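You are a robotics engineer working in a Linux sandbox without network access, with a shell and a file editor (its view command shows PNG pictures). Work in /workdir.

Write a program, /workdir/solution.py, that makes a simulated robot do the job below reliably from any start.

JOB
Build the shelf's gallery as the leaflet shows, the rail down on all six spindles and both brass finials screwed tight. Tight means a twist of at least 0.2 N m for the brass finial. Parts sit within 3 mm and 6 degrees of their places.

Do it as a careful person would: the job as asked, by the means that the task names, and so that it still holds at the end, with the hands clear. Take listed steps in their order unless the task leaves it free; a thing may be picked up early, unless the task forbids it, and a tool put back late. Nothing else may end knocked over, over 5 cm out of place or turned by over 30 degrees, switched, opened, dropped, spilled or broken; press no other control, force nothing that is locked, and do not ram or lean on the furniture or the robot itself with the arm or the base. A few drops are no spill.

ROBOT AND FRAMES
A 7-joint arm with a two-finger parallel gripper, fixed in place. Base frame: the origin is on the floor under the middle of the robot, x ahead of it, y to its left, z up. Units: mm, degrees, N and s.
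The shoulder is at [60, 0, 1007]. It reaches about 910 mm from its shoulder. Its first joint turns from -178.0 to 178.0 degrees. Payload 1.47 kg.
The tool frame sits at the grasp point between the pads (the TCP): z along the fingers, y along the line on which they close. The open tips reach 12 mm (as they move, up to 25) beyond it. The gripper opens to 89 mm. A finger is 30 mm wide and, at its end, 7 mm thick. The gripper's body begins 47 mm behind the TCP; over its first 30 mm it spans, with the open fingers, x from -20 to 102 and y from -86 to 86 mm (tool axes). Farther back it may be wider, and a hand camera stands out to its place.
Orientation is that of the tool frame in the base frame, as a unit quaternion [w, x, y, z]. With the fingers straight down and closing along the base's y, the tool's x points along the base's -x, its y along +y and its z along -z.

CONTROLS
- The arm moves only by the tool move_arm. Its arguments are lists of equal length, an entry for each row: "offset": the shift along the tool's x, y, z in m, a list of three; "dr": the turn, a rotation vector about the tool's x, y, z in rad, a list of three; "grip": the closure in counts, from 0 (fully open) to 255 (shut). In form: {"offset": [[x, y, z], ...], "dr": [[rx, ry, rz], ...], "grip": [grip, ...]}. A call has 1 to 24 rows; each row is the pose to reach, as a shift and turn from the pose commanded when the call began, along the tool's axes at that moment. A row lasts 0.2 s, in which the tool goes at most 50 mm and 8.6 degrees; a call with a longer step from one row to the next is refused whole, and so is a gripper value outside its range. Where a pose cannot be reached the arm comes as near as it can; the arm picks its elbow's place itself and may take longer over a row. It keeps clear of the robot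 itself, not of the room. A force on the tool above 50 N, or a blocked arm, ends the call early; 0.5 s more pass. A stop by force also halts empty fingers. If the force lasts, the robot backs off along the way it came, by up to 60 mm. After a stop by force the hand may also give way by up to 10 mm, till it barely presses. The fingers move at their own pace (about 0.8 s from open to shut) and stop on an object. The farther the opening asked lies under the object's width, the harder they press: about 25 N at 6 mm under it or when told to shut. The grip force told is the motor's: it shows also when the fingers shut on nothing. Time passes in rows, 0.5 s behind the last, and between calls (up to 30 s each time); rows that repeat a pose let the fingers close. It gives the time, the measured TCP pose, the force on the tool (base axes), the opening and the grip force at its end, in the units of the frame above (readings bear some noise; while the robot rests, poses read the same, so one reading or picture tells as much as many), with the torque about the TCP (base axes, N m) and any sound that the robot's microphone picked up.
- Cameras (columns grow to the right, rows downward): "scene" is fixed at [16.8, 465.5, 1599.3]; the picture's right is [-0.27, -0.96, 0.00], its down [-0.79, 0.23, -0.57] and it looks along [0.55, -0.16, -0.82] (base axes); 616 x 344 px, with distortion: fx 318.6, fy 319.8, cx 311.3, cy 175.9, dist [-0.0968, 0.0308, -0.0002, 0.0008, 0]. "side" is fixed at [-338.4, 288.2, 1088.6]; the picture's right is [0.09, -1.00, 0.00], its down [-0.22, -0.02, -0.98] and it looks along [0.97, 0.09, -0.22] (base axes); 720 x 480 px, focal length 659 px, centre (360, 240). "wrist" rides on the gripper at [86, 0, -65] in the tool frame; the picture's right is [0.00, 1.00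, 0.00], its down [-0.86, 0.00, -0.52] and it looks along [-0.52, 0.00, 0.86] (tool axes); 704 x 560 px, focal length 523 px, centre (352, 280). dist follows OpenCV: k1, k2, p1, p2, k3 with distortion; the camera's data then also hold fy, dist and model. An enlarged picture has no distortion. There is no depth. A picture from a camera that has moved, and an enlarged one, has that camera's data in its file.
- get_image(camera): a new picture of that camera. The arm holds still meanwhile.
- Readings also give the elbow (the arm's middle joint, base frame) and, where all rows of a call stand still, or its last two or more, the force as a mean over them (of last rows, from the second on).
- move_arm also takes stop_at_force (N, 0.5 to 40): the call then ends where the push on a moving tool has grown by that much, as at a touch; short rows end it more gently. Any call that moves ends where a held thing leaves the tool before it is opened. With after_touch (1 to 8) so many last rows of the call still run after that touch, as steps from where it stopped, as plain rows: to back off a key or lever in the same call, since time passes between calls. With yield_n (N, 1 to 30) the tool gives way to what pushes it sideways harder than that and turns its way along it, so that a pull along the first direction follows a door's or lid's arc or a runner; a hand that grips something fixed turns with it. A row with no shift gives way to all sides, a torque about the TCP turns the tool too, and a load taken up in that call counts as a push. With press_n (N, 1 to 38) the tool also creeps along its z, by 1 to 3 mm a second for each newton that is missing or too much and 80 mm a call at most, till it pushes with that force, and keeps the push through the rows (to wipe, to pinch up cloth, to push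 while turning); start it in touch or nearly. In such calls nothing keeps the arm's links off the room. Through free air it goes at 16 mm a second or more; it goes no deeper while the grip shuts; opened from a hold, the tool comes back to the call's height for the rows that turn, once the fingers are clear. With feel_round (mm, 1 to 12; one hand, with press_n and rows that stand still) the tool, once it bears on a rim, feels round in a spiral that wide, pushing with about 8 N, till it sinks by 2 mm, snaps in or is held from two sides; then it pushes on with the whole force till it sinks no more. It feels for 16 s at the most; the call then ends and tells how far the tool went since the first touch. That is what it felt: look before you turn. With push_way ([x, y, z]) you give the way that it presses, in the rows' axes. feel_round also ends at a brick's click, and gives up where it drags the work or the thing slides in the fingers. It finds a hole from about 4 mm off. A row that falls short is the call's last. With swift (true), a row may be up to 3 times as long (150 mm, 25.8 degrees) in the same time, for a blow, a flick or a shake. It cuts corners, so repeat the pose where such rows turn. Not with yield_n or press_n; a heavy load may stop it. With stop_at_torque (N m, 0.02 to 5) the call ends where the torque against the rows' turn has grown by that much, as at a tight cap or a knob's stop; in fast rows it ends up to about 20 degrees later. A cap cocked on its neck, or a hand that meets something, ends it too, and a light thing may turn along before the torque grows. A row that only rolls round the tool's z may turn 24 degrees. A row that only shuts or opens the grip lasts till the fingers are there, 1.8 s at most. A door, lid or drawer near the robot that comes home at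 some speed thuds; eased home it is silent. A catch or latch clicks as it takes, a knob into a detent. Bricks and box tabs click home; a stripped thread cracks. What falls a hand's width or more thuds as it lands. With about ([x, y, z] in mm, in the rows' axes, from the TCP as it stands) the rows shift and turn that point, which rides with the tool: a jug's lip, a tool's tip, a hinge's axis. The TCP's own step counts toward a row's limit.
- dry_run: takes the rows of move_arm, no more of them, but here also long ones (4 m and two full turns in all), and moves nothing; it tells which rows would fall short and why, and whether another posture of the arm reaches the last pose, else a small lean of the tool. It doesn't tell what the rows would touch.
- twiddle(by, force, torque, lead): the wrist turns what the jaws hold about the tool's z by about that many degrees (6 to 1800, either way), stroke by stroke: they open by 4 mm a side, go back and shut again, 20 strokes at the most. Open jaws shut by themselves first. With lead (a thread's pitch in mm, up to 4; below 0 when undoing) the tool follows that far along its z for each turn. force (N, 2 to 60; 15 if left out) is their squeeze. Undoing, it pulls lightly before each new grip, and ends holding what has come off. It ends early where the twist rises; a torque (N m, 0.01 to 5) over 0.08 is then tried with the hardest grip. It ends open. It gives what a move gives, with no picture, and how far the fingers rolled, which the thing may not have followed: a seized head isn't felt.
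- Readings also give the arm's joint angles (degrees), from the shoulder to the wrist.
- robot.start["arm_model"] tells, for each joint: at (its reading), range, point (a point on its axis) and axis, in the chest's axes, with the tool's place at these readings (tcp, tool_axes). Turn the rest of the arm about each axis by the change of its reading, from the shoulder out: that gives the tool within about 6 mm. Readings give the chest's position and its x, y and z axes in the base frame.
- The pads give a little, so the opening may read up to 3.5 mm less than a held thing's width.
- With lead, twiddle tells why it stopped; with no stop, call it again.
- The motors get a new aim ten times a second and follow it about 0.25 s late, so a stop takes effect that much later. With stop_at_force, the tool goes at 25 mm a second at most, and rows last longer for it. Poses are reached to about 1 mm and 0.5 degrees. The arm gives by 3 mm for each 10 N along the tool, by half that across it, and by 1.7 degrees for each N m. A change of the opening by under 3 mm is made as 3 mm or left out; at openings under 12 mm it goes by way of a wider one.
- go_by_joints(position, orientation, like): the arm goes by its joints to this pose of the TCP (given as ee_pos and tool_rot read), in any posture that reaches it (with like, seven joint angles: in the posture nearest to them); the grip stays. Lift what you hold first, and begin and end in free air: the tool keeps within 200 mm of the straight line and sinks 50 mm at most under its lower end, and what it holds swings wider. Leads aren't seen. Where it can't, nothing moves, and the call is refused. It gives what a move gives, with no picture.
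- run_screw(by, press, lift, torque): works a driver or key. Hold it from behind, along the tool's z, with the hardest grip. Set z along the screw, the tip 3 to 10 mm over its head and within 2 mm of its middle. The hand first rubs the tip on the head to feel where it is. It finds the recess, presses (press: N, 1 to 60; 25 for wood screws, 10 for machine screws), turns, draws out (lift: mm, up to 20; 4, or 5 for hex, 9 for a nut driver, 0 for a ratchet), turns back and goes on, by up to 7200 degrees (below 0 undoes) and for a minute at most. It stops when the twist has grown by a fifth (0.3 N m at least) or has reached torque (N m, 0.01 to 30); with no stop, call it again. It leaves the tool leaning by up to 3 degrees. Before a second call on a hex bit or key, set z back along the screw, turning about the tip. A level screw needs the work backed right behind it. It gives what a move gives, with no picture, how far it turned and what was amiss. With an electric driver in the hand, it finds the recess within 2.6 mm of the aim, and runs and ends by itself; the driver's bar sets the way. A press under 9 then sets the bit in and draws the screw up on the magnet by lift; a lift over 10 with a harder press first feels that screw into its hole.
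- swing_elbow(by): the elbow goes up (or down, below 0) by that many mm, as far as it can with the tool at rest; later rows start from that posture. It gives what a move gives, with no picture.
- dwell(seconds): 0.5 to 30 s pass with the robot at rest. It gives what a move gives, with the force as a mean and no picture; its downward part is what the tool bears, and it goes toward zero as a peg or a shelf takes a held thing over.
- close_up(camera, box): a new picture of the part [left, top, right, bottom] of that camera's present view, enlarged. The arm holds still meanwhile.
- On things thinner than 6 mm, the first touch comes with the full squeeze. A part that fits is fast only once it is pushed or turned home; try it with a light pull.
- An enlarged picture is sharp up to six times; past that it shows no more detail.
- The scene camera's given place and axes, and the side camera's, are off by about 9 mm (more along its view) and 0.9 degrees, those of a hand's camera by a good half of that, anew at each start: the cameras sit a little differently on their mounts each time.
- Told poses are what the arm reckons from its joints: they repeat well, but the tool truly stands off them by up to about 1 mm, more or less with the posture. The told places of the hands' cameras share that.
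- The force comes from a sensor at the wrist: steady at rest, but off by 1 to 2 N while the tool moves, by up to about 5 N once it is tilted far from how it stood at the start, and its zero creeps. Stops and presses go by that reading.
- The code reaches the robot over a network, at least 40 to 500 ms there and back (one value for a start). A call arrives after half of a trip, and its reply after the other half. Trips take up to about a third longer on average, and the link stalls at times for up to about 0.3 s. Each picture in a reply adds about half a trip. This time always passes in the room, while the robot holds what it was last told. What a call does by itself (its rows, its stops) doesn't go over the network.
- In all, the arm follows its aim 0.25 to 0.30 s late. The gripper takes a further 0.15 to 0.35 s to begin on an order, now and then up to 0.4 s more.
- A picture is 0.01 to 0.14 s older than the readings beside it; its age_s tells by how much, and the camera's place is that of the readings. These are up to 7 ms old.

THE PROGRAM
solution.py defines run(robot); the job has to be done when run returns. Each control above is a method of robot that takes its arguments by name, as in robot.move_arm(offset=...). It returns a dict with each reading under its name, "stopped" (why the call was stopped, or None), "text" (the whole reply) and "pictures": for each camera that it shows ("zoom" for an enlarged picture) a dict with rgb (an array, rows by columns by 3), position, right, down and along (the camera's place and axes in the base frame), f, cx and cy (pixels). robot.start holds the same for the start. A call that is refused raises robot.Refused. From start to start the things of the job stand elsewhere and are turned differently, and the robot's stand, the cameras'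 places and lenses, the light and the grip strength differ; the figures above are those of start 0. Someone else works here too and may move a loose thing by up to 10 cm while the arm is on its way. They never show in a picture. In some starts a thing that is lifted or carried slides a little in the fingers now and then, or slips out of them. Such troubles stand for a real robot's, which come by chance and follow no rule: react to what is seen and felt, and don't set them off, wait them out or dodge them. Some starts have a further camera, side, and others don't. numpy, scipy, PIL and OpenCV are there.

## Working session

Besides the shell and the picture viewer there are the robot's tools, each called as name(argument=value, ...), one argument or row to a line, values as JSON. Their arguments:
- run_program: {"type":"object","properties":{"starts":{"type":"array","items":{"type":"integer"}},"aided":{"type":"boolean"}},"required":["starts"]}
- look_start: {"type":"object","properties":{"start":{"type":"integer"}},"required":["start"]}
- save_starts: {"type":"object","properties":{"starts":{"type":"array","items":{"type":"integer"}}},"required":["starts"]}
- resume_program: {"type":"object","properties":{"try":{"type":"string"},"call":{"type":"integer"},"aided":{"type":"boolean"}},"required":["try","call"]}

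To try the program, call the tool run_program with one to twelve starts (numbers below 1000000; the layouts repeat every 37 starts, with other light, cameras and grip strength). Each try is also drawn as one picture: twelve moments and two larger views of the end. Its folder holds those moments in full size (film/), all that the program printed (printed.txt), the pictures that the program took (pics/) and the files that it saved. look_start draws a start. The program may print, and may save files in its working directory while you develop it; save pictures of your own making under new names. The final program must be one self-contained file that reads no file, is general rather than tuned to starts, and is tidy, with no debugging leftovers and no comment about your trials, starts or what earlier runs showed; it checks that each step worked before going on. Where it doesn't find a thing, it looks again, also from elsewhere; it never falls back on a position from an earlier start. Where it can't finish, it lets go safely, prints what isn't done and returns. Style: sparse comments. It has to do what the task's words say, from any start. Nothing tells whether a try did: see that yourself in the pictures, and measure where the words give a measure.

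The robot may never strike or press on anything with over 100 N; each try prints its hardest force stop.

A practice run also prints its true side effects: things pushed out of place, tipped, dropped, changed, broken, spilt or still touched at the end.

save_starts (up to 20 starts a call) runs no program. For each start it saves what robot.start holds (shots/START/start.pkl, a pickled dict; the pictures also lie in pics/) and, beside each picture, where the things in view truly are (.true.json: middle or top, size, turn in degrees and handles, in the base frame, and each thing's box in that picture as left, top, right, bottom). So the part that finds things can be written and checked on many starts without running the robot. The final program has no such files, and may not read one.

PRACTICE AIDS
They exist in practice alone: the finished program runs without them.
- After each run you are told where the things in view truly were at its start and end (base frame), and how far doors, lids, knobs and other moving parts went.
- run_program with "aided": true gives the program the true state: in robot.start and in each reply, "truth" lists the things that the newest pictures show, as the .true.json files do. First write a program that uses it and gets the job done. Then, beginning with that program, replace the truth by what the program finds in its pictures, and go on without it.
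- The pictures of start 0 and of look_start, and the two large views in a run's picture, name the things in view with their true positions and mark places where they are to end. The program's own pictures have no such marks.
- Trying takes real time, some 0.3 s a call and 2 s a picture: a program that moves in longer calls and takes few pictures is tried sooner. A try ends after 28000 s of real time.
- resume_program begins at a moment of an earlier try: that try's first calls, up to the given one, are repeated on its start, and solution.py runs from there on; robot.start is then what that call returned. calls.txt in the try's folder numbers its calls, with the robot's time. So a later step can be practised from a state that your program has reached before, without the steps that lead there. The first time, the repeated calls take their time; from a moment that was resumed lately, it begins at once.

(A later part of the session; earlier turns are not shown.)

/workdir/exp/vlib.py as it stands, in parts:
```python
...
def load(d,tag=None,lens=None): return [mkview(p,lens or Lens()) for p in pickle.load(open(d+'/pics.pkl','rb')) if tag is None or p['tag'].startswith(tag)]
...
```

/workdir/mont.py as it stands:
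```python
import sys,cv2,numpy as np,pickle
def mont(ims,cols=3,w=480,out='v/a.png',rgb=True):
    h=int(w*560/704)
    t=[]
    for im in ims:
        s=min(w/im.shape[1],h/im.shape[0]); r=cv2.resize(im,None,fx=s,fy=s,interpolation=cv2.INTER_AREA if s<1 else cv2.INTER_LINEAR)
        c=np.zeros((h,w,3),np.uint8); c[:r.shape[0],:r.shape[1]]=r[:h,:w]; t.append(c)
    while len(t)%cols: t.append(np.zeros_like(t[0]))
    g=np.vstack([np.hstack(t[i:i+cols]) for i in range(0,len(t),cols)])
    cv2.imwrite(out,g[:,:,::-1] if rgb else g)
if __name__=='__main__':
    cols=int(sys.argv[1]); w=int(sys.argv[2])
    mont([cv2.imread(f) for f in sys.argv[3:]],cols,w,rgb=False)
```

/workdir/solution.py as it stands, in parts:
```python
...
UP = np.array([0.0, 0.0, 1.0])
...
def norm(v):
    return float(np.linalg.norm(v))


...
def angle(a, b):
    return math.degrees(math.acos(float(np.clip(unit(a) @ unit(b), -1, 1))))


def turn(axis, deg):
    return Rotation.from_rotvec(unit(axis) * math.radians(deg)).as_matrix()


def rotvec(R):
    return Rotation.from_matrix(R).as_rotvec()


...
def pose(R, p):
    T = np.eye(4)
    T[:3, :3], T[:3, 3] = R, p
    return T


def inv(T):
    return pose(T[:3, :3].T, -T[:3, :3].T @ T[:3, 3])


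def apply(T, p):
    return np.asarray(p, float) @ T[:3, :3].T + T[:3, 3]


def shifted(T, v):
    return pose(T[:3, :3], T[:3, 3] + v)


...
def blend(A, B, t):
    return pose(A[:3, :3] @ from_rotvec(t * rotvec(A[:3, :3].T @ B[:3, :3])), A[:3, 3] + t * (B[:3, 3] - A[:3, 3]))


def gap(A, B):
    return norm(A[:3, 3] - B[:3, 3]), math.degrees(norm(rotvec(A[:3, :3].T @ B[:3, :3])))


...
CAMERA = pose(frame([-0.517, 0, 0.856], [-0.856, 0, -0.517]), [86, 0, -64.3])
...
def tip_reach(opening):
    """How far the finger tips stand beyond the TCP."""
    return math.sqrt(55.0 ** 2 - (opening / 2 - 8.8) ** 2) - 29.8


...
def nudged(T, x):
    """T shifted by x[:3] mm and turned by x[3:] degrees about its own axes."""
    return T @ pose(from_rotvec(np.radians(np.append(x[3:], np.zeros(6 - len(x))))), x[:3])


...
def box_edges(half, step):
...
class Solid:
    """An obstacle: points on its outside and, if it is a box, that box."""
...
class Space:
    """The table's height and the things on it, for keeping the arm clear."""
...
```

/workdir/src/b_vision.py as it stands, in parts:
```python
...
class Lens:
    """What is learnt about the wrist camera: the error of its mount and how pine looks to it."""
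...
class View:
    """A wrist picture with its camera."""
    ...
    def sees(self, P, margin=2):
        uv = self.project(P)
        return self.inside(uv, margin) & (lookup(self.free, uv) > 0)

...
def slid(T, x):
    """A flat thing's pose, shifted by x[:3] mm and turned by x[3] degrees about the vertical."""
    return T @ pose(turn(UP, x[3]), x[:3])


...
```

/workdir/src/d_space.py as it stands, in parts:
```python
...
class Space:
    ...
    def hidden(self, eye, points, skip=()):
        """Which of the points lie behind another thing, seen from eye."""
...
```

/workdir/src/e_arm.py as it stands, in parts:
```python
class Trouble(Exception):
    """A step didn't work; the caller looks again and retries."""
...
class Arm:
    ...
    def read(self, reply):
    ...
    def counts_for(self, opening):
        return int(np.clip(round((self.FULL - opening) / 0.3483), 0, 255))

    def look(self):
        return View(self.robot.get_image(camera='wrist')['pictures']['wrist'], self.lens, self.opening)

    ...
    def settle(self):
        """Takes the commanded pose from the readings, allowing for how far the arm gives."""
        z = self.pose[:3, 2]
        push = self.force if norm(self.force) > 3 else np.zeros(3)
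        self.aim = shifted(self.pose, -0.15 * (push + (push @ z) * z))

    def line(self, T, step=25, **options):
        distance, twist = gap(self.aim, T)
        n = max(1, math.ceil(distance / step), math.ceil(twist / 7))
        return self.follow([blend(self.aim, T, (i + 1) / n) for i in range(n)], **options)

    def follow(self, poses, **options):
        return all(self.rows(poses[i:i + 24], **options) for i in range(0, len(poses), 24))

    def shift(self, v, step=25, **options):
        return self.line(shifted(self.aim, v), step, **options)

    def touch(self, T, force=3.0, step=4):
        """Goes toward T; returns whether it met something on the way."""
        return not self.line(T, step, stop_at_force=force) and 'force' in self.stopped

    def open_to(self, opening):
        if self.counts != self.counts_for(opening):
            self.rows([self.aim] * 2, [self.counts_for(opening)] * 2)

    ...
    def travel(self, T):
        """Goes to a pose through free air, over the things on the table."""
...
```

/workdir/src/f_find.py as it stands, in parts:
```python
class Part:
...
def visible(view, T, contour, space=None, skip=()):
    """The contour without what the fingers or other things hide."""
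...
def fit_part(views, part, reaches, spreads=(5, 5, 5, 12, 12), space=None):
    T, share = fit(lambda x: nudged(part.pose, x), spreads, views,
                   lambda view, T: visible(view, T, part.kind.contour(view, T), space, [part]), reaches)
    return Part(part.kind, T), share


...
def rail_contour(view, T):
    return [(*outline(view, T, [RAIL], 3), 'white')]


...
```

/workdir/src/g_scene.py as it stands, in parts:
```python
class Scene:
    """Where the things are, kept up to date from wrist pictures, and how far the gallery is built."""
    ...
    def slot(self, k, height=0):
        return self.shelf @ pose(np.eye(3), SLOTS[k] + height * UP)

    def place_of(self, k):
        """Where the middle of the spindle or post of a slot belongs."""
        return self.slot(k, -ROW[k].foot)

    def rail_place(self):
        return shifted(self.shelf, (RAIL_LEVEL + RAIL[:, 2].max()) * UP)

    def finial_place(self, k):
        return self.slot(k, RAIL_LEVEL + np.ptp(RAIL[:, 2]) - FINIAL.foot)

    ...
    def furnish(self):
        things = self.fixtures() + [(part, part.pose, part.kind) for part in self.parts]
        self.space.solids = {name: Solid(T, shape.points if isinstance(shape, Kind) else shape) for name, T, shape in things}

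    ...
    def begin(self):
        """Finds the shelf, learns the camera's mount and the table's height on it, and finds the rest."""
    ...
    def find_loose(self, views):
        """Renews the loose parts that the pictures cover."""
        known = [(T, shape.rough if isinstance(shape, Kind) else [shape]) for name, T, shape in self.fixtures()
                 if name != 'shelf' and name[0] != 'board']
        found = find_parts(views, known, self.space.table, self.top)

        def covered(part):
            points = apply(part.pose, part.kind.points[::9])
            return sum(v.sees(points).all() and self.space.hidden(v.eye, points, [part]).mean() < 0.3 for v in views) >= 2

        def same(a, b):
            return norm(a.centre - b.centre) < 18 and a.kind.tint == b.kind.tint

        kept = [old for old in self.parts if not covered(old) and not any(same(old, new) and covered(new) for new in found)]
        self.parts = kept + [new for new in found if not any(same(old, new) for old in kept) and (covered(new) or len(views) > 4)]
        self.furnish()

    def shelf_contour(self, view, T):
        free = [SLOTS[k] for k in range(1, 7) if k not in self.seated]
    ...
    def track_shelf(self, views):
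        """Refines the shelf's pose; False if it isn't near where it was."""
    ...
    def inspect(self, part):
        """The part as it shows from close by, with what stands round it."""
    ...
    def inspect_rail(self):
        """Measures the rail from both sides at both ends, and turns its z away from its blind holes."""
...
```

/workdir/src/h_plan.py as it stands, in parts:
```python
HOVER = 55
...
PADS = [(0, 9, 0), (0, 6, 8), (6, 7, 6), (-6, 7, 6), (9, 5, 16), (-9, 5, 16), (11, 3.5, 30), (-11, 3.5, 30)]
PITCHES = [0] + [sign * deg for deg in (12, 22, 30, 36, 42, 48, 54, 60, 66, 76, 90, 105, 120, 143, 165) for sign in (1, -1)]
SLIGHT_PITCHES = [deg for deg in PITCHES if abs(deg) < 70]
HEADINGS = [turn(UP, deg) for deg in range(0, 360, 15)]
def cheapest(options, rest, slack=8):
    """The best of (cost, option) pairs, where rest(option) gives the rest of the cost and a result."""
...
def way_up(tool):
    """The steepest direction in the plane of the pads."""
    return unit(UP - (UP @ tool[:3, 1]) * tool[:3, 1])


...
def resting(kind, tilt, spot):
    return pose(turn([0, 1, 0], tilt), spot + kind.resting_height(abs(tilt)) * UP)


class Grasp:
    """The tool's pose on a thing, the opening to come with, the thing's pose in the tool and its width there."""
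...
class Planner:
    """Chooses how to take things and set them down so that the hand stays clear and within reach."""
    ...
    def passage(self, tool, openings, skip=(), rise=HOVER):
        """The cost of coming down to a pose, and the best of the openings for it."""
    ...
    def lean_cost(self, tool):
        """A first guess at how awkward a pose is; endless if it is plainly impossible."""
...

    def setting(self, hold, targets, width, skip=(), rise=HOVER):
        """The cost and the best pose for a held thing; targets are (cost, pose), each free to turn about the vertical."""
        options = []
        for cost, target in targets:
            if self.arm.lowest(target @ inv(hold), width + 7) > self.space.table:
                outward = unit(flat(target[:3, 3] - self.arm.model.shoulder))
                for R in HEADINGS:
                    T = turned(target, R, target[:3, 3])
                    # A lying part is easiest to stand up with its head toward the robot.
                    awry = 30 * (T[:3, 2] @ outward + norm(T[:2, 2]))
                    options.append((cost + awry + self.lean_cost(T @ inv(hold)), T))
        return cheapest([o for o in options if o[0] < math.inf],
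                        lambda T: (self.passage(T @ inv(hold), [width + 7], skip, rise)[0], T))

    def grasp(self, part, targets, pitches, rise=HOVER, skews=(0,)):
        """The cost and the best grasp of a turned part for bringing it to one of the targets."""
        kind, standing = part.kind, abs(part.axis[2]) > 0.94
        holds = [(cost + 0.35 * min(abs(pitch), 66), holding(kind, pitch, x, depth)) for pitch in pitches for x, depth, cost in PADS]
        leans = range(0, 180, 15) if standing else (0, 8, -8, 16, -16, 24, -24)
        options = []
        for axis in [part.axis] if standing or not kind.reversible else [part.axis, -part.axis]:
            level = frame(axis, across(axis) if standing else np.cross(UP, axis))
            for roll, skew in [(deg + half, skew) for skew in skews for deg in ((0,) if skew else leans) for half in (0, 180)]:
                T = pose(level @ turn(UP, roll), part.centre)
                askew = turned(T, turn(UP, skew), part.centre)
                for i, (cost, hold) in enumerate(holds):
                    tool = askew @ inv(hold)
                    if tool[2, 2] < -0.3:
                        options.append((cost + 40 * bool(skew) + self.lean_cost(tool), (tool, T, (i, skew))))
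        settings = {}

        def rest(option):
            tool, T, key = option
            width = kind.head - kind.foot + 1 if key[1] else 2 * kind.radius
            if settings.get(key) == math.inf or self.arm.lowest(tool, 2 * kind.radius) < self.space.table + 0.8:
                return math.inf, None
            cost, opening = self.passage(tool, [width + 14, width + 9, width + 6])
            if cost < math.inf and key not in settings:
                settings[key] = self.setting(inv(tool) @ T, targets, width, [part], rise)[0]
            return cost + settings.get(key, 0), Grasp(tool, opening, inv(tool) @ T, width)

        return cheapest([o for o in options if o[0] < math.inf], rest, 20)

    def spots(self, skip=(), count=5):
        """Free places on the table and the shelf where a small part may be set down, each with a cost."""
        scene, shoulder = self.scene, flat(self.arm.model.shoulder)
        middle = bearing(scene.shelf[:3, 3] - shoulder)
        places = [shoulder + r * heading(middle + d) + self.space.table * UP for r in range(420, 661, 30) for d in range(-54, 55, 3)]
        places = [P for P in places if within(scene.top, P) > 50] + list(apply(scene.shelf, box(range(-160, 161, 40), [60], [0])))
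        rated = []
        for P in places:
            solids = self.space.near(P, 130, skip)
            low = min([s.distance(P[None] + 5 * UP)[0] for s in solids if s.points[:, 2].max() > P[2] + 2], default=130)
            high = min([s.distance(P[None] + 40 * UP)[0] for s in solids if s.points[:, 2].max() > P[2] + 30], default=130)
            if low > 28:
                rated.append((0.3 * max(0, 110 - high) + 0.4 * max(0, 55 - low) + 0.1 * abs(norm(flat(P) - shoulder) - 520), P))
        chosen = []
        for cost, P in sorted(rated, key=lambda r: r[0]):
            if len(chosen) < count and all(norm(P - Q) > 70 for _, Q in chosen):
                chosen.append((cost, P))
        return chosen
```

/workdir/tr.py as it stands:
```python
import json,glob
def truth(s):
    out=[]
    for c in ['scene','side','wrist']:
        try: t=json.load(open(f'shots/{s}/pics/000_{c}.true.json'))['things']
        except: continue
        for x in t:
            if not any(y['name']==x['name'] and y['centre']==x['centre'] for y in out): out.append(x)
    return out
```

```bash
cd /workdir && python3 - <<'E'
p='/workdir/src/e_arm.py'; s=open(p).read()
old=s[s.index("    def touch(self"):s.index("    def open_to(")]
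new='''    def touch(self, T, force=4.0, gently=10):
        """Goes toward T, slowly over the last millimetres; returns whether it met something on the way."""
        distance, twist = gap(self.aim, T)
        gently = min(gently, distance)
        left = np.concatenate([np.linspace(distance, gently, math.ceil((distance - gently) / 5) + 1)[1:],
                               np.linspace(gently, 0, max(math.ceil(gently / 1.5), math.ceil(twist / 7)) + 1)[1:]])
        if self.follow([blend(T, self.aim, d / max(distance, 1e-6)) for d in left], stop_at_force=force):
            return False
        if 'force' not in self.stopped:
            raise Trouble('the arm was stopped: ' + self.stopped)
        return True

    def go(self, T, step=25):
        if not self.line(T, step):
            raise Trouble('the arm was stopped: ' + self.stopped)

'''
s=s.replace(old,new)
s=s.replace('''    def shift(self, v, step=25, **options):
        return self.line(shifted(self.aim, v), step, **options)

''','')
open(p,'w').write(s)

p='/workdir/src/h_plan.py'; s=open(p).read()
s=s.replace("def setting(self, hold, targets, width, skip=(), rise=HOVER):","def setting(self, hold, targets, width, skip=(), rise=HOVER, headings=HEADINGS):")
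s=s.replace("for R in HEADINGS:","for R in headings:")
s=s.replace("def grasp(self, part, targets, pitches, rise=HOVER, skews=(0,)):","def grasp(self, part, targets, pitches, rise=HOVER, skews=(0,), pads=PADS):")
s=s.replace("for x, depth, cost in PADS]","for x, depth, cost in pads]")
s=s.replace('''    def spots(''','''    def rail_grasp(self):
        """The cost and the best grasp of the rail, from above, for putting it on the rods."""
        rail, width = self.scene.rail, np.ptp(RAIL[:, 1])
        options = []
        for x in (0, 25, -25, 50, -50):
            for depth, cost in ((14, 0), (11, 5), (8, 15), (6, 30)):
                for half in (0, 180):
                    hold = pose(turn([0, 1, 0], 180) @ turn(UP, half), [x, 0, tip_reach(width) - depth + RAIL[:, 2].max()])
                    options.append((cost + 0.5 * abs(x) + self.lean_cost(rail @ inv(hold)), hold))

        def rest(hold):
            cost, opening = self.passage(rail @ inv(hold), [width + 14, width + 9, width + 6])
            cost += self.setting(hold, [(0, self.scene.rail_place())], width, ['rail'], HOVER, HEADINGS[::12])[0]
            return cost, Grasp(rail @ inv(hold), opening, hold, width)

        return cheapest(options, rest)

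    def spots(''')
open(p,'w').write(s)
E
cat > src/i_job.py <<'E'


class Job:
    def __init__(self, robot):
        self.space = Space(740)
        self.arm = Arm(robot, self.space)
        self.scene = Scene(self.arm)
        self.planner = Planner(self.scene)
        self.kind = self.hold = self.width = None

    def close_on(self, tool, grasp, points):
        """Comes down to a thing, shuts the fingers and checks that it is between them."""
        arm, up = self.arm, way_up(tool)
        arm.go(shifted(tool, ((arm.aim[:3, 3] - tool[:3, 3]) @ up) * up))
        if arm.touch(tool):
            if (arm.aim[:3, 3] - tool[:3, 3]) @ up > 2.5:
                raise Trouble('the fingers met something')
            arm.go(shifted(arm.aim, up))
        arm.open_to(0)
        if not min(grasp.width, 24) - 6 < arm.opening < grasp.width + 2:
            arm.open_to(grasp.opening)
            raise Trouble('the fingers did not close on it')
        self.hold, self.width = inv(arm.pose) @ tool @ grasp.hold, grasp.width
        arm.load = apply(self.hold, points)

    def take(self, part, grasp):
        arm = self.arm
        arm.open_to(grasp.opening)
        arm.travel(shifted(grasp.tool, HOVER * way_up(grasp.tool)))
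        seen, share = fit_part([arm.look()], part, (2.5, 1.2, 0.6), (1, 1, 1, 2, 2), self.space)
        if share < 0.45 or norm(seen.centre - part.centre) > 3.5:
            raise Trouble('the %s has moved' % part.kind.name)
        self.close_on(shifted(grasp.tool, seen.centre - part.centre), grasp, part.kind.points)
        self.kind = part.kind
        self.scene.parts.remove(part)
        self.scene.furnish()
        self.lift(HOVER)

    def lift(self, height):
        """Raises what is held, gently at first."""
        arm, start = self.arm, self.arm.aim
        steps = [3, 6, 9, 13, 20] + list(np.linspace(20, height, math.ceil(height / 20))[1:])
        arm.follow([shifted(start, d * UP) for d in steps])
        self.check_hold()

    def check_hold(self):
        if self.arm.opening < min(self.width, 24) - 8:
            raise Trouble('it slipped out of the fingers')

    def let_go(self, rise=HOVER):
        arm = self.arm
        arm.open_to(self.width + 7)
        self.kind = self.hold = arm.load = None
        arm.go(shifted(arm.aim, rise * way_up(arm.aim)), 15)

    def measure_hold(self, view):
        """Finds how the part sits in the fingers; returns whether it has slid."""
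        def fitted(start, spreads, reaches):
            return fit(lambda x: view.tool @ nudged(start, x), spreads, [view], self.kind.contour, reaches)

        T, share = fitted(self.hold, (1, 0.5, 1, 0.7, 2), (2, 1, 0.6))
        if share < 0.7:
            starts = [nudged(self.hold, [x, 0, z, 0, deg]) for x in (-6, 0, 6) for z in (-10, -5, 0, 5, 10) for deg in (-20, 0, 20)]
            T, share = max([(T, share + 0.1)] + [fitted(s, (5, 0.5, 5, 0.7, 12), (3, 1.5, 0.8, 0.5)) for s in starts], key=lambda r: r[1])
        if share < 0.45:
            raise Trouble('the %s does not show in the fingers' % self.kind.name)
        slide, twist = gap(self.hold, inv(view.tool) @ T)
        self.hold = inv(view.tool) @ T
        self.arm.load = apply(self.hold, self.kind.points)
        return slide > 4 or twist > 6

    def carry(self, targets, rise, headings=HEADINGS):
        """Brings what is held over the best of the targets, and returns that one."""
        _, target = self.planner.setting(self.hold, targets, self.width, (), rise, headings)
        if target is None:
            raise Trouble('no way to set it down')
        self.arm.travel(shifted(target @ inv(self.hold), rise * UP))
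        self.check_hold()
        return target

    def line_up(self, place, rise):
        """Holds the part over its place on the shelf, and returns the tool's pose that puts it there."""
        for _ in range(3):
            target = self.carry([(0, place())], rise)
            view = self.arm.look()
            slid_far = self.measure_hold(view)
            self.space.solids['held'] = Solid(view.tool @ self.hold, self.kind.points)
            found = self.scene.track_shelf([view])
            self.scene.furnish()
            if not found:
                raise Trouble('the shelf is not where it was')
            if not slid_far:
                return pose(target[:3, :3], place()[:3, 3]) @ inv(self.hold)
        raise Trouble('it keeps sliding in the fingers')

    def height_over(self, tool):
        """How far the tool stands above a pose."""
        return self.arm.pose[2, 3] - tool[2, 3]

    def seat(self, part, k):
        """Puts a spindle in its hole or a post on its rod."""
        arm, scene = self.arm, self.scene
        entry = ROD.head if part.kind is POST else PEGS[-1][0] - part.kind.head
        _, grasp = self.planner.grasp(part, [(0, scene.place_of(k))], SLIGHT_PITCHES, entry + 25)
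        if grasp is None:
            raise Trouble('no way to take the %s' % part.kind.name)
        self.take(part, grasp)
        for _ in range(4):
            tool = self.line_up(lambda: scene.place_of(k), entry + 22)
            arm.go(shifted(tool, (entry + 6) * UP))
            if not arm.touch(shifted(tool, max(entry - 8, -3) * UP), 6, 14) and entry > 11:
                arm.touch(shifted(tool, -3 * UP), 6)
            self.check_hold()
            if self.height_over(tool) < 2:
                break
            arm.go(shifted(arm.aim, (entry + 22 - self.height_over(tool)) * UP), 10)
        else:
            raise Trouble('the %s does not go in' % part.kind.name)
        self.let_go(75)
        scene.seated.add(k)
        scene.furnish()

    def stand_row(self):
        scene = self.scene
        while len(scene.seated) < len(ROW):
            part = min((p for p in scene.parts if p.kind is not FINIAL),
                       key=lambda p: (p.kind is POST, norm(p.centre - self.arm.pose[:3, 3])))
            k = min((k for k in range(8) if ROW[k] is part.kind and k not in scene.seated),
                    key=lambda k: norm(scene.slot(k)[:3, 3] - part.centre))
            self.seat(scene.inspect(part), k)

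    def fit_rail(self):
        arm, scene = self.arm, self.scene
        scene.inspect_rail()
        _, grasp = self.planner.rail_grasp()
        if grasp is None:
            raise Trouble('no way to take the rail')
        arm.open_to(grasp.opening)
        arm.travel(shifted(grasp.tool, HOVER * way_up(grasp.tool)))
        view = arm.look()
        seen, share = fit(lambda x: nudged(scene.rail, x), (0.5, 1, 1, 1, 0.3, 0.3), [view],
                          lambda view, T: visible(view, T, rail_contour(view, T), self.space, ['rail']), (2.5, 1.2, 0.6))
        if share < 0.5 or gap(seen, scene.rail)[0] > 3.5:
            raise Trouble('the rail has moved')
        self.close_on(seen @ inv(grasp.hold), grasp, box_edges(RAIL, 15))
        scene.rail = None
        scene.furnish()
        self.lift(HOVER)
        entry = ROD.head - RAIL_LEVEL
        target = self.carry([(0, scene.rail_place())], entry + 22, HEADINGS[::12])
        view = arm.look()
        T, share = fit(lambda x: view.tool @ nudged(self.hold, x), (0.01, 0.5, 1, 1, 1, 0.5), [view], rail_contour, (2.5, 1.2, 0.6))
        self.hold = inv(view.tool) @ T
        self.space.solids['held'] = Solid(T, RAIL)
        scene.track_shelf([view])
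        scene.furnish()
        place = scene.rail_place()
        tool = (place if place[:3, 0] @ target[:3, 0] > 0 else slid(place, [0, 0, 0, 180])) @ inv(self.hold)
        for x in (0, 2.5, -2.5, 5, -5):
            arm.go(shifted(tool, (entry + 5) * UP + x * place[:3, 0]))
            arm.touch(shifted(tool, -3 * UP + x * place[:3, 0]), 8, 31)
            if self.height_over(tool) < 2:
                break
            arm.go(shifted(arm.aim, (entry + 5 - self.height_over(tool)) * UP), 8)
        else:
            raise Trouble('the rail does not go down')
        self.let_go()
        scene.railed = True
        scene.furnish()

    def set_down(self, targets, measure=True):
        """Sets the held part down on the best of the targets."""
        arm, kind = self.arm, self.kind
        target = self.carry(targets, 30)
        if measure and self.measure_hold(arm.look()):
            target = self.carry(targets, 30)
        arm.go(shifted(target @ inv(self.hold), 10 * UP))
        arm.touch(shifted(target @ inv(self.hold), -6 * UP), 3, 16)
        part = Part(kind, arm.pose @ self.hold)
        self.let_go()
        self.scene.parts.append(part)
        self.scene.furnish()
        return part

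    def stand_finial(self, part, k):
        """Sets a finial on its foot, in more than one step if need be; returns it with a grasp from straight above."""
        for step in range(5):
            part = self.scene.inspect(part)
            if angle(part.axis, UP) < 8:
                part.pose = pose(np.eye(3), part.centre)
                _, grasp = self.planner.grasp(part, [(0, self.scene.finial_place(k))], [0], pads=PADS[:1])
                if grasp:
                    return part, grasp
            spots = self.planner.spots([part])
            targets = [(cost + abs(tilt) / 2, resting(FINIAL, tilt, P)) for cost, P in spots for tilt in (0, 10, -10)]
            cost, grasp = self.planner.grasp(part, targets, SLIGHT_PITCHES)
            if cost > 115 + 40 * step:
                targets = [(cost, resting(FINIAL, tilt, P)) for cost, P in spots[:2] for tilt in (76, -76, 104, -104)]
                _, grasp = self.planner.grasp(part, targets, PITCHES, skews=(0, 30, -30, 50, -50, 90))
            if grasp is None:
                break
            self.take(part, grasp)
            part = self.set_down(targets, grasp.width == 2 * FINIAL.radius)
        raise Trouble('the finial cannot be stood up')

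    def cap(self, part, k):
        arm, scene = self.arm, self.scene
        self.take(*self.stand_finial(part, k))
        entry = ROD.head - RAIL_LEVEL - 13
        tool = self.line_up(lambda: scene.finial_place(k), entry + 20)
        arm.go(shifted(tool, (entry + 4) * UP))
        arm.touch(shifted(tool, 2 * UP), 4, 14)
        for _ in range(6):
            arm.read(arm.robot.twiddle(by=1080, force=15, torque=0.3, lead=1))
            arm.settle()
            arm.counts = arm.counts_for(arm.opening)
            if arm.stopped or self.height_over(tool) < 0.5:
                break
        self.let_go()
        scene.capped.add(k)
        scene.furnish()

    def run(self):
        scene = self.scene
        scene.begin()
        self.stand_row()
        self.fit_rail()
        for k in (0, 7):
            self.cap(min((p for p in scene.parts if p.kind is FINIAL), key=lambda p: norm(p.centre - scene.slot(k)[:3, 3])), k)


def run(robot):
    Job(robot).run()
E
cat > exp/dev.py <<'E'


import pickle as _pk, functools as _ft, os as _os, time as _tm, traceback as _tb
np.set_printoptions(suppress=True,precision=2,linewidth=190)
_LOG=open('log.txt','w'); _print=print
def dbg(*a): _print(*a,file=_LOG,flush=True)
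_PICS=[]; _N=[0]; _D=[0]; _TRUTH=[None]; _JOB=[None]
def _fmt(x):
    if isinstance(x,Part): return '%s@%s/%.0f'%(x.kind.name,np.round(x.centre,1),angle(x.axis,UP))
    if isinstance(x,Kind): return x.name
    if isinstance(x,Grasp): return 'G(psi%.0f lean%.0f x%.0f open%s w%.0f)'%(math.degrees(math.atan2(x.hold[0,2],-x.hold[2,2])),angle(x.tool[:3,2],-UP),x.hold[0,3],x.opening,x.width)
    if isinstance(x,np.ndarray): return 'T%s z%s'%(np.round(x[:3,3],1),np.round(x[:3,2],2)) if x.shape==(4,4) else (str(np.round(x,1)) if x.size<8 else 'arr')
    if isinstance(x,(float,np.floating)): return '%.2f'%x
    if isinstance(x,View): return 'v%d'%x.n
    if isinstance(x,(tuple,list)): return '('+' '.join(map(_fmt,x))+')' if len(x)<7 else 'list%d'%len(x)
    if isinstance(x,(int,str,bool,np.bool_,type(None))): return str(x)
    return '.'
def _trace(cls,name,after=None,quiet=False):
    f=getattr(cls,name) if cls else globals()[name]
    def g(*a,**k):
        if not quiet: dbg('  '*_D[0]+'>',name,*[_fmt(x) for x in a[bool(cls):]])
        _D[0]+=1; t0=_tm.time()
        try: r=f(*a,**k)
        except Trouble as e: dbg('  '*_D[0]+'!',name,e); raise
        finally: _D[0]-=1
        if r is not None or after: dbg('  '*_D[0]+'<',name,_fmt(r),after(*a) if after else '','%.0fs'%(_tm.time()-t0) if _tm.time()-t0>3 else '')
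        return r
    setattr(cls,name,g) if cls else globals().__setitem__(name,g)
class _Robot:
    def __init__(s,r): s.r=r; s.start=r.start; s.Refused=r.Refused
    def __getattr__(s,n):
        def f(**k):
            try: r=getattr(s.r,n)(**k)
            except s.r.Refused as e: dbg('  '*_D[0]+'REFUSED',n,e); _N[0]+=1; raise
            _N[0]+=1
            if r.get('truth'): _TRUTH[0]=r['truth']
            if n not in('get_image','go_by_joints','close_up') or r.get('stopped'):
                dbg('  '*_D[0]+'#%d'%_N[0],n,len(k.get('grip',[])) or '',{a:b for a,b in k.items() if a not in('offset','dr','grip','position','orientation','like')} or '','p',np.array(r['ee_pos']),'F',np.array(r['wrist_force']),'w',r['width'],r.get('stopped') or '',
                    *([l for l in r['text'].split('\n') if not l.startswith(('time','ee_pos','tool_rot','wrist_force','width','grasp_f','joint','elbow','chest'))] if n=='twiddle' or 'sound' in r['text'] or 'feel_round' in k or 'stop_at_torque' in k else []))
            return r
        return f
_oldlook=Arm.look
def _look(self,*a,**k):
    v=_oldlook(self,*a,**k); v.n=_N[0]; j=_JOB[0]
    _PICS.append(dict(n=v.n,told=v.told,f=v.f,centre=v.centre,opening=v.opening,mount=self.lens.mount,pine=self.lens.pine,q=self.q,hold=j and j.hold,kind=j and j.kind and j.kind.name,shelf=j and j.scene.shelf,seated=j and set(j.scene.seated),truth=_TRUTH[0],
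        parts=j and [(p.kind.name,p.pose) for p in j.scene.parts],rail=j and j.scene.rail,railed=j and j.scene.railed,capped=j and set(j.scene.capped),boards=j and [(c is RAIL_BOARD,T) for c,T in j.scene.boards],leaflet=j and j.scene.leaflet,top=j and j.scene.top,table=self.space.table))
    return v
Arm.look=_look
_oldfit=fit
def fit(place,spreads,views,contour,reaches):
    T,share=_oldfit(place,spreads,views,contour,reaches); _LAST[:]=[share,inv(place(np.zeros(len(spreads))))@T,[v.n for v in views][:3]]
    return T,share
_LAST=[]
def _last(*a): return 'share %.2f d %s r %s %s'%(_LAST[0],_LAST[1][:3,3],np.degrees(rotvec(_LAST[1][:3,:3])),_LAST[2])
def _stock(sc,*a): return 'table %.1f rail %s boards %d leaflet %s parts %s'%(sc.space.table,_fmt(sc.rail),len(sc.boards),sc.leaflet is not None,' '.join(_fmt(p) for p in sc.parts))
_SKIP=('run','check_hold','height_over','lift')
for _n,_f in list(vars(Job).items()):
    if callable(_f) and not _n.startswith('_') and _n not in _SKIP: _trace(Job,_n,_last if _n in('measure_hold',) else None,_n in('measure_hold',))
_oldclose=Job.close_on
def _close(self,*a,**k): dbg('  '*_D[0]+'hover fit',_last()); return _oldclose(self,*a,**k)
Job.close_on=_close
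_trace(Scene,'take_stock',_stock,True); _trace(Scene,'track_shelf',_last,True); _trace(Scene,'inspect',_last); _trace(Scene,'inspect_rail',lambda s:_fmt(s.rail)+_last()); _trace(Scene,'survey')
_trace(None,'calibrate',None,True); _trace(Planner,'grasp',None,True); _trace(Planner,'rail_grasp',None,True)
def main(job): job.run()
def run(robot):
    t0=_tm.time(); c0=_tm.process_time()
    try: _JOB[0]=Job(_Robot(robot)); main(_JOB[0])
    except Exception: dbg(_tb.format_exc()); print(_tb.format_exc()[-300:])
    finally: _pk.dump(_PICS,open('pics.pkl','wb')); dbg('END calls',_N[0],'pics',len(_PICS),'real %.0f cpu %.0f'%(_tm.time()-t0,_tm.process_time()-c0))
E
cat > build.sh <<'E'
#!/bin/bash
# ./build.sh            -> final solution.py ; ./build.sh dev [exp/x.py] -> with logging
cd /workdir; cat src/[a-y]_*.py > solution.py
[ "$1" = dev ] && cat exp/dev.py $2 >> solution.py
python3 -m py_compile solution.py && wc -l solution.py
E
chmod +x build.sh; ./build.sh dev
```

```text
1752 solution.py
```

run_program(
  starts=[9,16,28],
  aided=true,
)

```text
start 9: the program ran to its end; ended at 65 s after 35 calls; force stops 0; side effects: none; picture: runs/011_start9/film.png
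truly, at the start (base frame, mm): pine shelf board middle [456.0, 241.0, 791.0], turned -43.0 degrees; white gallery spindle middle [171.0, 519.0, 787.0], turned -68.0 degrees; green gallery spindle middle [197.0, 455.0, 787.0], turned -68.0 degrees; white gallery spindle middle [227.0, 542.0, 787.0], turned -68.0 degrees; gallery post middle [174.0, 341.0, 768.0], turned 123.0 degrees; white gallery spindle middle [613.0, -17.0, 787.0], turned -37.0 degrees; green gallery spindle middle [669.0, -60.0, 787.0], turned -37.0 degrees; white gallery spindle middle [649.0, 31.0, 787.0], turned -37.0 degrees; gallery post middle [747.0, 68.0, 777.0], turned 114.0 degrees; gallery rail middle [340.0, 144.0, 763.0], turned -44.0 degrees; brass finial middle [110.0, 492.0, 752.0], turned -180.0 degrees; brass finial middle [541.0, -38.0, 752.0], turned 44.0 degrees; baluster board middle [674.0, 5.0, 749.0], turned -37.0 degrees; rail board middle [340.0, 144.0, 748.0], turned -44.0 degrees
truly, at the end (base frame, mm): pine shelf board middle [456.0, 241.0, 791.0], turned -43.0 degrees; white gallery spindle middle [171.0, 519.0, 787.0], turned -68.0 degrees; green gallery spindle middle [197.0, 455.0, 787.0], turned -68.0 degrees; white gallery spindle middle [227.0, 542.0, 787.0], turned -68.0 degrees; gallery post middle [174.0, 341.0, 768.0], turned 123.0 degrees; white gallery spindle middle [613.0, -17.0, 787.0], turned -37.0 degrees; green gallery spindle middle [669.0, -60.0, 787.0], turned -37.0 degrees; white gallery spindle middle [649.0, 31.0, 787.0], turned -37.0 degrees; gallery post middle [747.0, 68.0, 777.0], turned 114.0 degrees; gallery rail middle [340.0, 144.0, 763.0], turned -44.0 degrees; brass finial middle [110.0, 492.0, 752.0], turned -180.0 degrees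; brass finial middle [541.0, -38.0, 752.0], turned 44.0 degrees; spindle board middle [235.0, 508.0, 749.0], turned -68.0 degrees; rail board middle [340.0, 144.0, 748.0], turned -44.0 degrees; shelf leaflet middle [676.0, 456.0, 873.0], turned -37.0 degrees
.inspect(part), k)
              ~~~~~~~~~~~~~^^^^^^
  File "solution.py", line 1706, in g
    try: r=f(*a,**k)
           ~^^^^^^^^
  File "solution.py", line 1263, in inspect
    raise Trouble('the %s is not where it was' % part.kind.name)
<run_path>.Trouble: the green spindle is not where it was

start 16: the program ran to its end; ended at 73 s after 36 calls; force stops 0; side effects: none; picture: runs/011_start16/film.png
truly, at the start (base frame, mm): pine shelf board middle [442.0, 378.0, 791.0], turned -42.0 degrees; white gallery spindle middle [127.0, 559.0, 787.0], turned -45.0 degrees; green gallery spindle middle [177.0, 509.0, 787.0], turned -45.0 degrees; white gallery spindle middle [169.0, 601.0, 787.0], turned -45.0 degrees; gallery post middle [156.0, 675.0, 768.0], turned 12.0 degrees; white gallery spindle middle [611.0, 134.0, 787.0], turned -66.0 degrees; green gallery spindle middle [640.0, 70.0, 787.0], turned -66.0 degrees; white gallery spindle middle [666.0, 158.0, 787.0], turned -66.0 degrees; gallery post middle [733.0, 85.0, 777.0], turned -66.0 degrees; gallery rail middle [284.0, 311.0, 763.0], turned 129.0 degrees; brass finial middle [214.0, 594.0, 761.0], turned -41.0 degrees; brass finial middle [585.0, -10.0, 752.0], turned 165.0 degrees; rail board middle [306.0, 263.0, 748.0], turned -53.0 degrees
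truly, at the end (base frame, mm): pine shelf board middle [442.0, 378.0, 791.0], turned -42.0 degrees; white gallery spindle middle [127.0, 559.0, 787.0], turned -45.0 degrees; green gallery spindle middle [177.0, 509.0, 787.0], turned -45.0 degrees; white gallery spindle middle [169.0, 601.0, 787.0], turned -45.0 degrees; gallery post middle [156.0, 675.0, 768.0], turned 12.0 degrees; white gallery spindle middle [611.0, 134.0, 787.0], turned -66.0 degrees; green gallery spindle middle [640.0, 70.0, 787.0], turned -66.0 degrees; white gallery spindle middle [666.0, 158.0, 787.0], turned -66.0 degrees; gallery post middle [733.0, 85.0, 777.0], turned -66.0 degrees; gallery rail middle [284.0, 311.0, 763.0], turned 129.0 degrees; brass finial middle [214.0, 594.0, 761.0], turned -41.0 degrees; brass finial middle [585.0, -10.0, 752.0], turned 165.0 degrees; spindle board middle [191.0, 573.0, 749.0], turned -45.0 degrees; rail board middle [306.0, 263.0, 748.0], turned -53.0 degrees
.inspect(part), k)
              ~~~~~~~~~~~~~^^^^^^
  File "solution.py", line 1706, in g
    try: r=f(*a,**k)
           ~^^^^^^^^
  File "solution.py", line 1263, in inspect
    raise Trouble('the %s is not where it was' % part.kind.name)
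<run_path>.Trouble: the green spindle is not where it was

start 28: the program ran to its end; ended at 66 s after 37 calls; force stops 0; side effects: none; picture: runs/011_start28/film.png
truly, at the start (base frame, mm): pine shelf board middle [444.0, 427.0, 791.0], turned -39.0 degrees; white gallery spindle middle [138.0, 633.0, 787.0], turned -45.0 degrees; green gallery spindle middle [188.0, 583.0, 787.0], turned -45.0 degrees; white gallery spindle middle [181.0, 675.0, 787.0], turned -45.0 degrees; gallery post middle [270.0, 717.0, 777.0], turned -170.0 degrees; white gallery spindle middle [631.0, 214.0, 787.0], turned -49.0 degrees; green gallery spindle middle [678.0, 161.0, 787.0], turned -49.0 degrees; white gallery spindle middle [677.0, 253.0, 787.0], turned -49.0 degrees; gallery post middle [751.0, 260.0, 777.0], turned -149.0 degrees; gallery rail middle [342.0, 297.0, 763.0], turned -49.0 degrees; brass finial middle [92.0, 557.0, 752.0], turned 159.0 degrees; brass finial middle [525.0, 109.0, 752.0], turned -162.0 degrees; rail board middle [342.0, 297.0, 748.0], turned -49.0 degrees
truly, at the end (base frame, mm): pine shelf board middle [444.0, 427.0, 791.0], turned -39.0 degrees; white gallery spindle middle [138.0, 633.0, 787.0], turned -45.0 degrees; green gallery spindle middle [188.0, 583.0, 787.0], turned -45.0 degrees; white gallery spindle middle [181.0, 675.0, 787.0], turned -45.0 degrees; gallery post middle [270.0, 717.0, 777.0], turned -170.0 degrees; white gallery spindle middle [631.0, 214.0, 787.0], turned -49.0 degrees; green gallery spindle middle [678.0, 161.0, 787.0], turned -49.0 degrees; white gallery spindle middle [677.0, 253.0, 787.0], turned -49.0 degrees; gallery post middle [751.0, 260.0, 777.0], turned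 -149.0 degrees; gallery rail middle [342.0, 297.0, 763.0], turned -49.0 degrees; brass finial middle [92.0, 557.0, 752.0], turned 159.0 degrees; brass finial middle [525.0, 109.0, 752.0], turned -162.0 degrees; spindle board middle [202.0, 647.0, 749.0], turned -45.0 degrees; rail board middle [342.0, 297.0, 748.0], turned -49.0 degrees; shelf leaflet middle [615.0, 636.0, 873.0], turned -33.0 degrees
.inspect(part), k)
              ~~~~~~~~~~~~~^^^^^^
  File "solution.py", line 1706, in g
    try: r=f(*a,**k)
           ~^^^^^^^^
  File "solution.py", line 1263, in inspect
    raise Trouble('the %s is not where it was' % part.kind.name)
<run_path>.Trouble: the green spindle is not where it was
```

```bash
cd /workdir && cut -c1-700 runs/011_start9/log.txt | head -12; cut -c1-600 runs/011_start16/log.txt | head -8; tail -1 runs/011_start16/log.txt; cat >> exp/vlib.py <<'E'
def rec(d): return {p['n']:p for p in pickle.load(open(d+'/pics.pkl','rb'))}
def rview(d,n,R=None,final=False):
    R=R or rec(d); p=R[n]; q=R[max(R)] if final else p; L=Lens(); L.mount=q['mount']; L.pine=q['pine']; T=p['told']
    v=View(dict(right=T[:3,0],down=T[:3,1],along=T[:3,2],position=T[:3,3],rgb=cv2.imread(f'{d}/pics/{n:03d}_wrist.png')[:,:,::-1].copy(),f=p['f'],cx=p['centre'][0]+.5,cy=p['centre'][1]+.5),L,p['opening'])
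    v.n=n; v.rec=p; return v
KINDS={k.name:k for k in (WHITE,GREEN,POST,FINIAL)}
class FakeRobot:
    def __init__(s,n): s.start=pickle.load(open(f'/workdir/shots/{n}/start.pkl','rb'))
def rscene(d,n):
    p=rec(d)[n]; arm=Arm(FakeRobot(0),Space(p['table'])); sc=Scene(arm); arm.lens.mount=p['mount']; arm.lens.pine=p['pine']; arm.q=p['q']; arm.aim=arm.pose=p['told']@inv(CAMERA); arm.opening=p['opening']
    sc.shelf,sc.seated,sc.rail,sc.railed,sc.capped,sc.leaflet,sc.top=(p[k] for k in 'shelf seated rail railed capped leaflet top'.split())
    sc.parts=[Part(KINDS[k],T) for k,T in p['parts']]; sc.boards=[(RAIL_BOARD if r else SPINDLE_BOARD,T) for r,T in p['boards']]; sc.furnish(); return sc
E
ls runs/011_start9/pics | grep png | tail -4; python3 mont.py 2 600 $(ls runs/011_start9/pics/*wrist.png | tail -2)
```

```text
< calibrate (T[-1.2  0.   1.7] z[-0. -0.  1.] T[430.6 216.4 761.2] z[0. 0. 1.] 0.25)  
< take_stock None table 739.2 rail T[337.9 145.4 762.8] z[0.01 0.01 1.  ] boards 3 leaflet True parts post@[171.7 341.7 767. ]/1 green spindle@[667.8 -58.  787.1]/0 post@[745.3  70.2 777.5]/0 green spindle@[195.1 455.4 786.6]/0 finial@[109.9 492.5 752.6]/75 finial@[538.  -38.4 751.8]/82 white spindle@[611.9 -15.8 787.4]/0 white spindle@[647.9  32.2 787.1]/0 white spindle@[224.3 543.  787.2]/0 white spindle@[111.9 738.9 803. ]/7 white spindle@[168.7 520.4 787.4]/0 15s
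> stand_row
  > inspect green spindle@[195.1 455.4 786.6]/0
    ! inspect the green spindle is not where it was
  ! stand_row the green spindle is not where it was
Traceback (most recent call last):
  File "solution.py", line 1750, in run
    try: _JOB[0]=Job(_Robot(robot)); main(_JOB[0])
                                     ~~~~^^^^^^^^^
  File "solution.py", line 1747, in main
    def main(job): job.run()
< calibrate (T[  0.4  -1.5 -11.3] z[0.01 0.01 1.  ] T[418.9 352.  761.3] z[0. 0. 1.] 0.26)  
< take_stock None table 739.3 rail T[284.5 311.4 763. ] z[-0.01 -0.    1.  ] boards 3 leaflet True parts green spindle@[640.1  69.5 787.3]/1 green spindle@[176.9 509.2 787.5]/0 post@[157.3 675.3 768.6]/1 post@[733.1  84.6 776.8]/0 finial@[588.8 -11.7 751.7]/79 finial@[216.8 592.  760.1]/92 white spindle@[611.7 133.9 786.8]/0 white spindle@[127.5 558.8 787.6]/0 white spindle@[666.7 158.2 787.6]/0 white spindle@[170.1 601.3 787.9]/0 22s
> stand_row
  > inspect green spindle@[176.9 509.2 787.5]/0
    ! inspect the green spindle is not where it was
  ! stand_row the green spindle is not where it was
Traceback (most recent call last):
  File "solution.py", line 1750, in run
END calls 36 pics 17 real 80 cpu 24
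035_wrist.png
038_wrist.png
041_wrist.png
043_wrist.png
```

View /workdir/v/a.png

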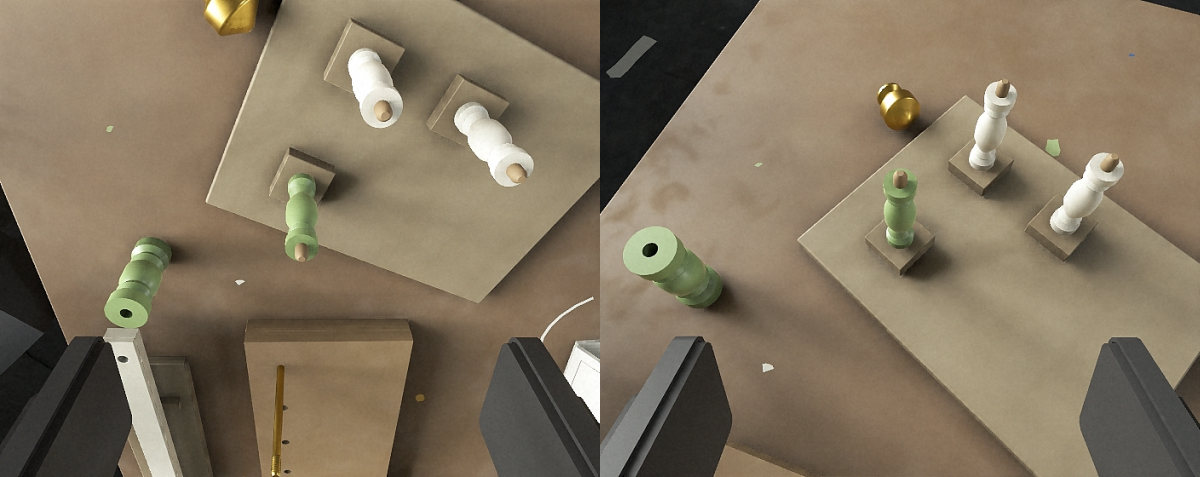

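```bash
cd /workdir && python3 - <<'E'
p='/workdir/src/g_scene.py'; s=open(p).read()
old=s[s.index("        def covered(part):"):s.index("        kept = [old")]
new='''        def same(a, b):
            return norm(a.centre - b.centre) < 18 and a.kind.tint == b.kind.tint

        def covered(part):
            points, itself = apply(part.pose, part.kind.points[::9]), [p for p in self.parts if same(p, part)]
            return sum(v.sees(points).all() and self.space.hidden(v.eye, points, itself).mean() < 0.3 for v in views) >= 2

'''
s=s.replace(old,new); open(p,'w').write(s)
p='/workdir/exp/vlib.py'; s=open(p).read()
s=s.replace("cv2.imread(f'{d}/pics/{n:03d}_wrist.png')","cv2.imread(sorted(glob.glob(f'{d}/pics/*_wrist.png'),key=lambda f:int(f.split('/')[-1].split('_')[0]))[-len(R):][sorted(R).index(n)])")
open(p,'w').write(s)
p='/workdir/exp/dev.py'; s=open(p).read()
s=s.replace("dbg(_tb.format_exc()); print(_tb.format_exc()[-300:])","dbg(_tb.format_exc()[-700:]); print(_tb.format_exc().split('\\n')[-2][-150:])")
open(p,'w').write(s)
E
./build.sh dev; ls runs/011_start9/pics/*wrist.png | wc -l;  tail -1 runs/011_start9/log.txt
```

```text
1752 solution.py
18
END calls 35 pics 17 real 66 cpu 20
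```

run_program(
  starts=[9,16],
  aided=true,
)

```text
start 9: the program ran to its end; ended at 169 s after 91 calls; force stops 0; side effects: gallery spindle5 is still touched; picture: runs/012_start9/film.png
truly, at the start (base frame, mm): pine shelf board middle [456.0, 241.0, 791.0], turned -43.0 degrees; white gallery spindle middle [171.0, 519.0, 787.0], turned -68.0 degrees; green gallery spindle middle [197.0, 455.0, 787.0], turned -68.0 degrees; white gallery spindle middle [227.0, 542.0, 787.0], turned -68.0 degrees; gallery post middle [174.0, 341.0, 768.0], turned 123.0 degrees; white gallery spindle middle [613.0, -17.0, 787.0], turned -37.0 degrees; green gallery spindle middle [669.0, -60.0, 787.0], turned -37.0 degrees; white gallery spindle middle [649.0, 31.0, 787.0], turned -37.0 degrees; gallery post middle [747.0, 68.0, 777.0], turned 114.0 degrees; gallery rail middle [340.0, 144.0, 763.0], turned -44.0 degrees; brass finial middle [110.0, 492.0, 752.0], turned -180.0 degrees; brass finial middle [541.0, -38.0, 752.0], turned 44.0 degrees; baluster board middle [674.0, 5.0, 749.0], turned -37.0 degrees; rail board middle [340.0, 144.0, 748.0], turned -44.0 degrees
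truly, at the end (base frame, mm): pine shelf board middle [456.0, 241.0, 791.0], turned -43.0 degrees; white gallery spindle middle [171.0, 520.0, 787.0], turned -68.0 degrees; green gallery spindle middle [374.0, 268.0, 790.0], turned -102.0 degrees; white gallery spindle middle [336.0, 303.0, 790.0], turned 41.0 degrees; gallery post middle [174.0, 341.0, 768.0], turned 123.0 degrees; white gallery spindle middle [613.0, -17.0, 787.0], turned -37.0 degrees; green gallery spindle middle [669.0, -59.0, 787.0], turned -37.0 degrees; white gallery spindle middle [522.0, 127.0, 799.0], turned -39.0 degrees; gallery post middle [747.0, 69.0, 777.0], turned 114.0 degrees; gallery rail middle [340.0, 144.0, 763.0], turned -44.0 degrees; brass finial middle [110.0, 492.0, 752.0], turned -180.0 degrees; brass finial middle [541.0, -38.0, 752.0], turned 44.0 degrees; rail board middle [340.0, 144.0, 748.0], turned -44.0 degrees; baluster board middle [674.0, 6.0, 749.0], turned -37.0 degrees; shelf leaflet middle [676.0, 456.0, 873.0], turned -37.0 degrees
<run_path>.Trouble: the arm was stopped: fell short

start 16: the program ran to its end; ended at 278 s after 149 calls; force stops 0; side effects: gallery spindle5 is still touched; picture: runs/012_start16/film.png
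truly, at the start (base frame, mm): pine shelf board middle [442.0, 378.0, 791.0], turned -42.0 degrees; white gallery spindle middle [127.0, 559.0, 787.0], turned -45.0 degrees; green gallery spindle middle [177.0, 509.0, 787.0], turned -45.0 degrees; white gallery spindle middle [169.0, 601.0, 787.0], turned -45.0 degrees; gallery post middle [156.0, 675.0, 768.0], turned 12.0 degrees; white gallery spindle middle [611.0, 134.0, 787.0], turned -66.0 degrees; green gallery spindle middle [640.0, 70.0, 787.0], turned -66.0 degrees; white gallery spindle middle [666.0, 158.0, 787.0], turned -66.0 degrees; gallery post middle [733.0, 85.0, 777.0], turned -66.0 degrees; gallery rail middle [284.0, 311.0, 763.0], turned 129.0 degrees; brass finial middle [214.0, 594.0, 761.0], turned -41.0 degrees; brass finial middle [585.0, -10.0, 752.0], turned 165.0 degrees; rail board middle [306.0, 263.0, 748.0], turned -53.0 degrees
truly, at the end (base frame, mm): pine shelf board middle [442.0, 378.0, 791.0], turned -42.0 degrees; white gallery spindle middle [315.0, 323.0, 748.0], turned 36.0 degrees; green gallery spindle middle [361.0, 405.0, 790.0], turned -72.0 degrees; white gallery spindle middle [323.0, 440.0, 790.0], turned -43.0 degrees; gallery post middle [156.0, 675.0, 768.0], turned 12.0 degrees; white gallery spindle middle [477.0, 230.0, 758.0], turned -23.0 degrees; green gallery spindle middle [640.0, 70.0, 787.0], turned -66.0 degrees; white gallery spindle middle [441.0, 320.0, 833.0], turned 26.0 degrees; gallery post middle [733.0, 85.0, 777.0], turned -66.0 degrees; gallery rail middle [284.0, 311.0, 763.0], turned 129.0 degrees; brass finial middle [212.0, 592.0, 761.0], turned -118.0 degrees; brass finial middle [585.0, -10.0, 752.0], turned 165.0 degrees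; rail board middle [306.0, 263.0, 748.0], turned -53.0 degrees; shelf leaflet middle [667.0, 489.0, 873.0], turned -49.0 degrees; baluster board middle [676.0, 124.0, 749.0], turned -66.0 degrees; spindle board middle [191.0, 573.0, 749.0], turned -45.0 degrees
<run_path>.Trouble: it keeps sliding in the fingers
```

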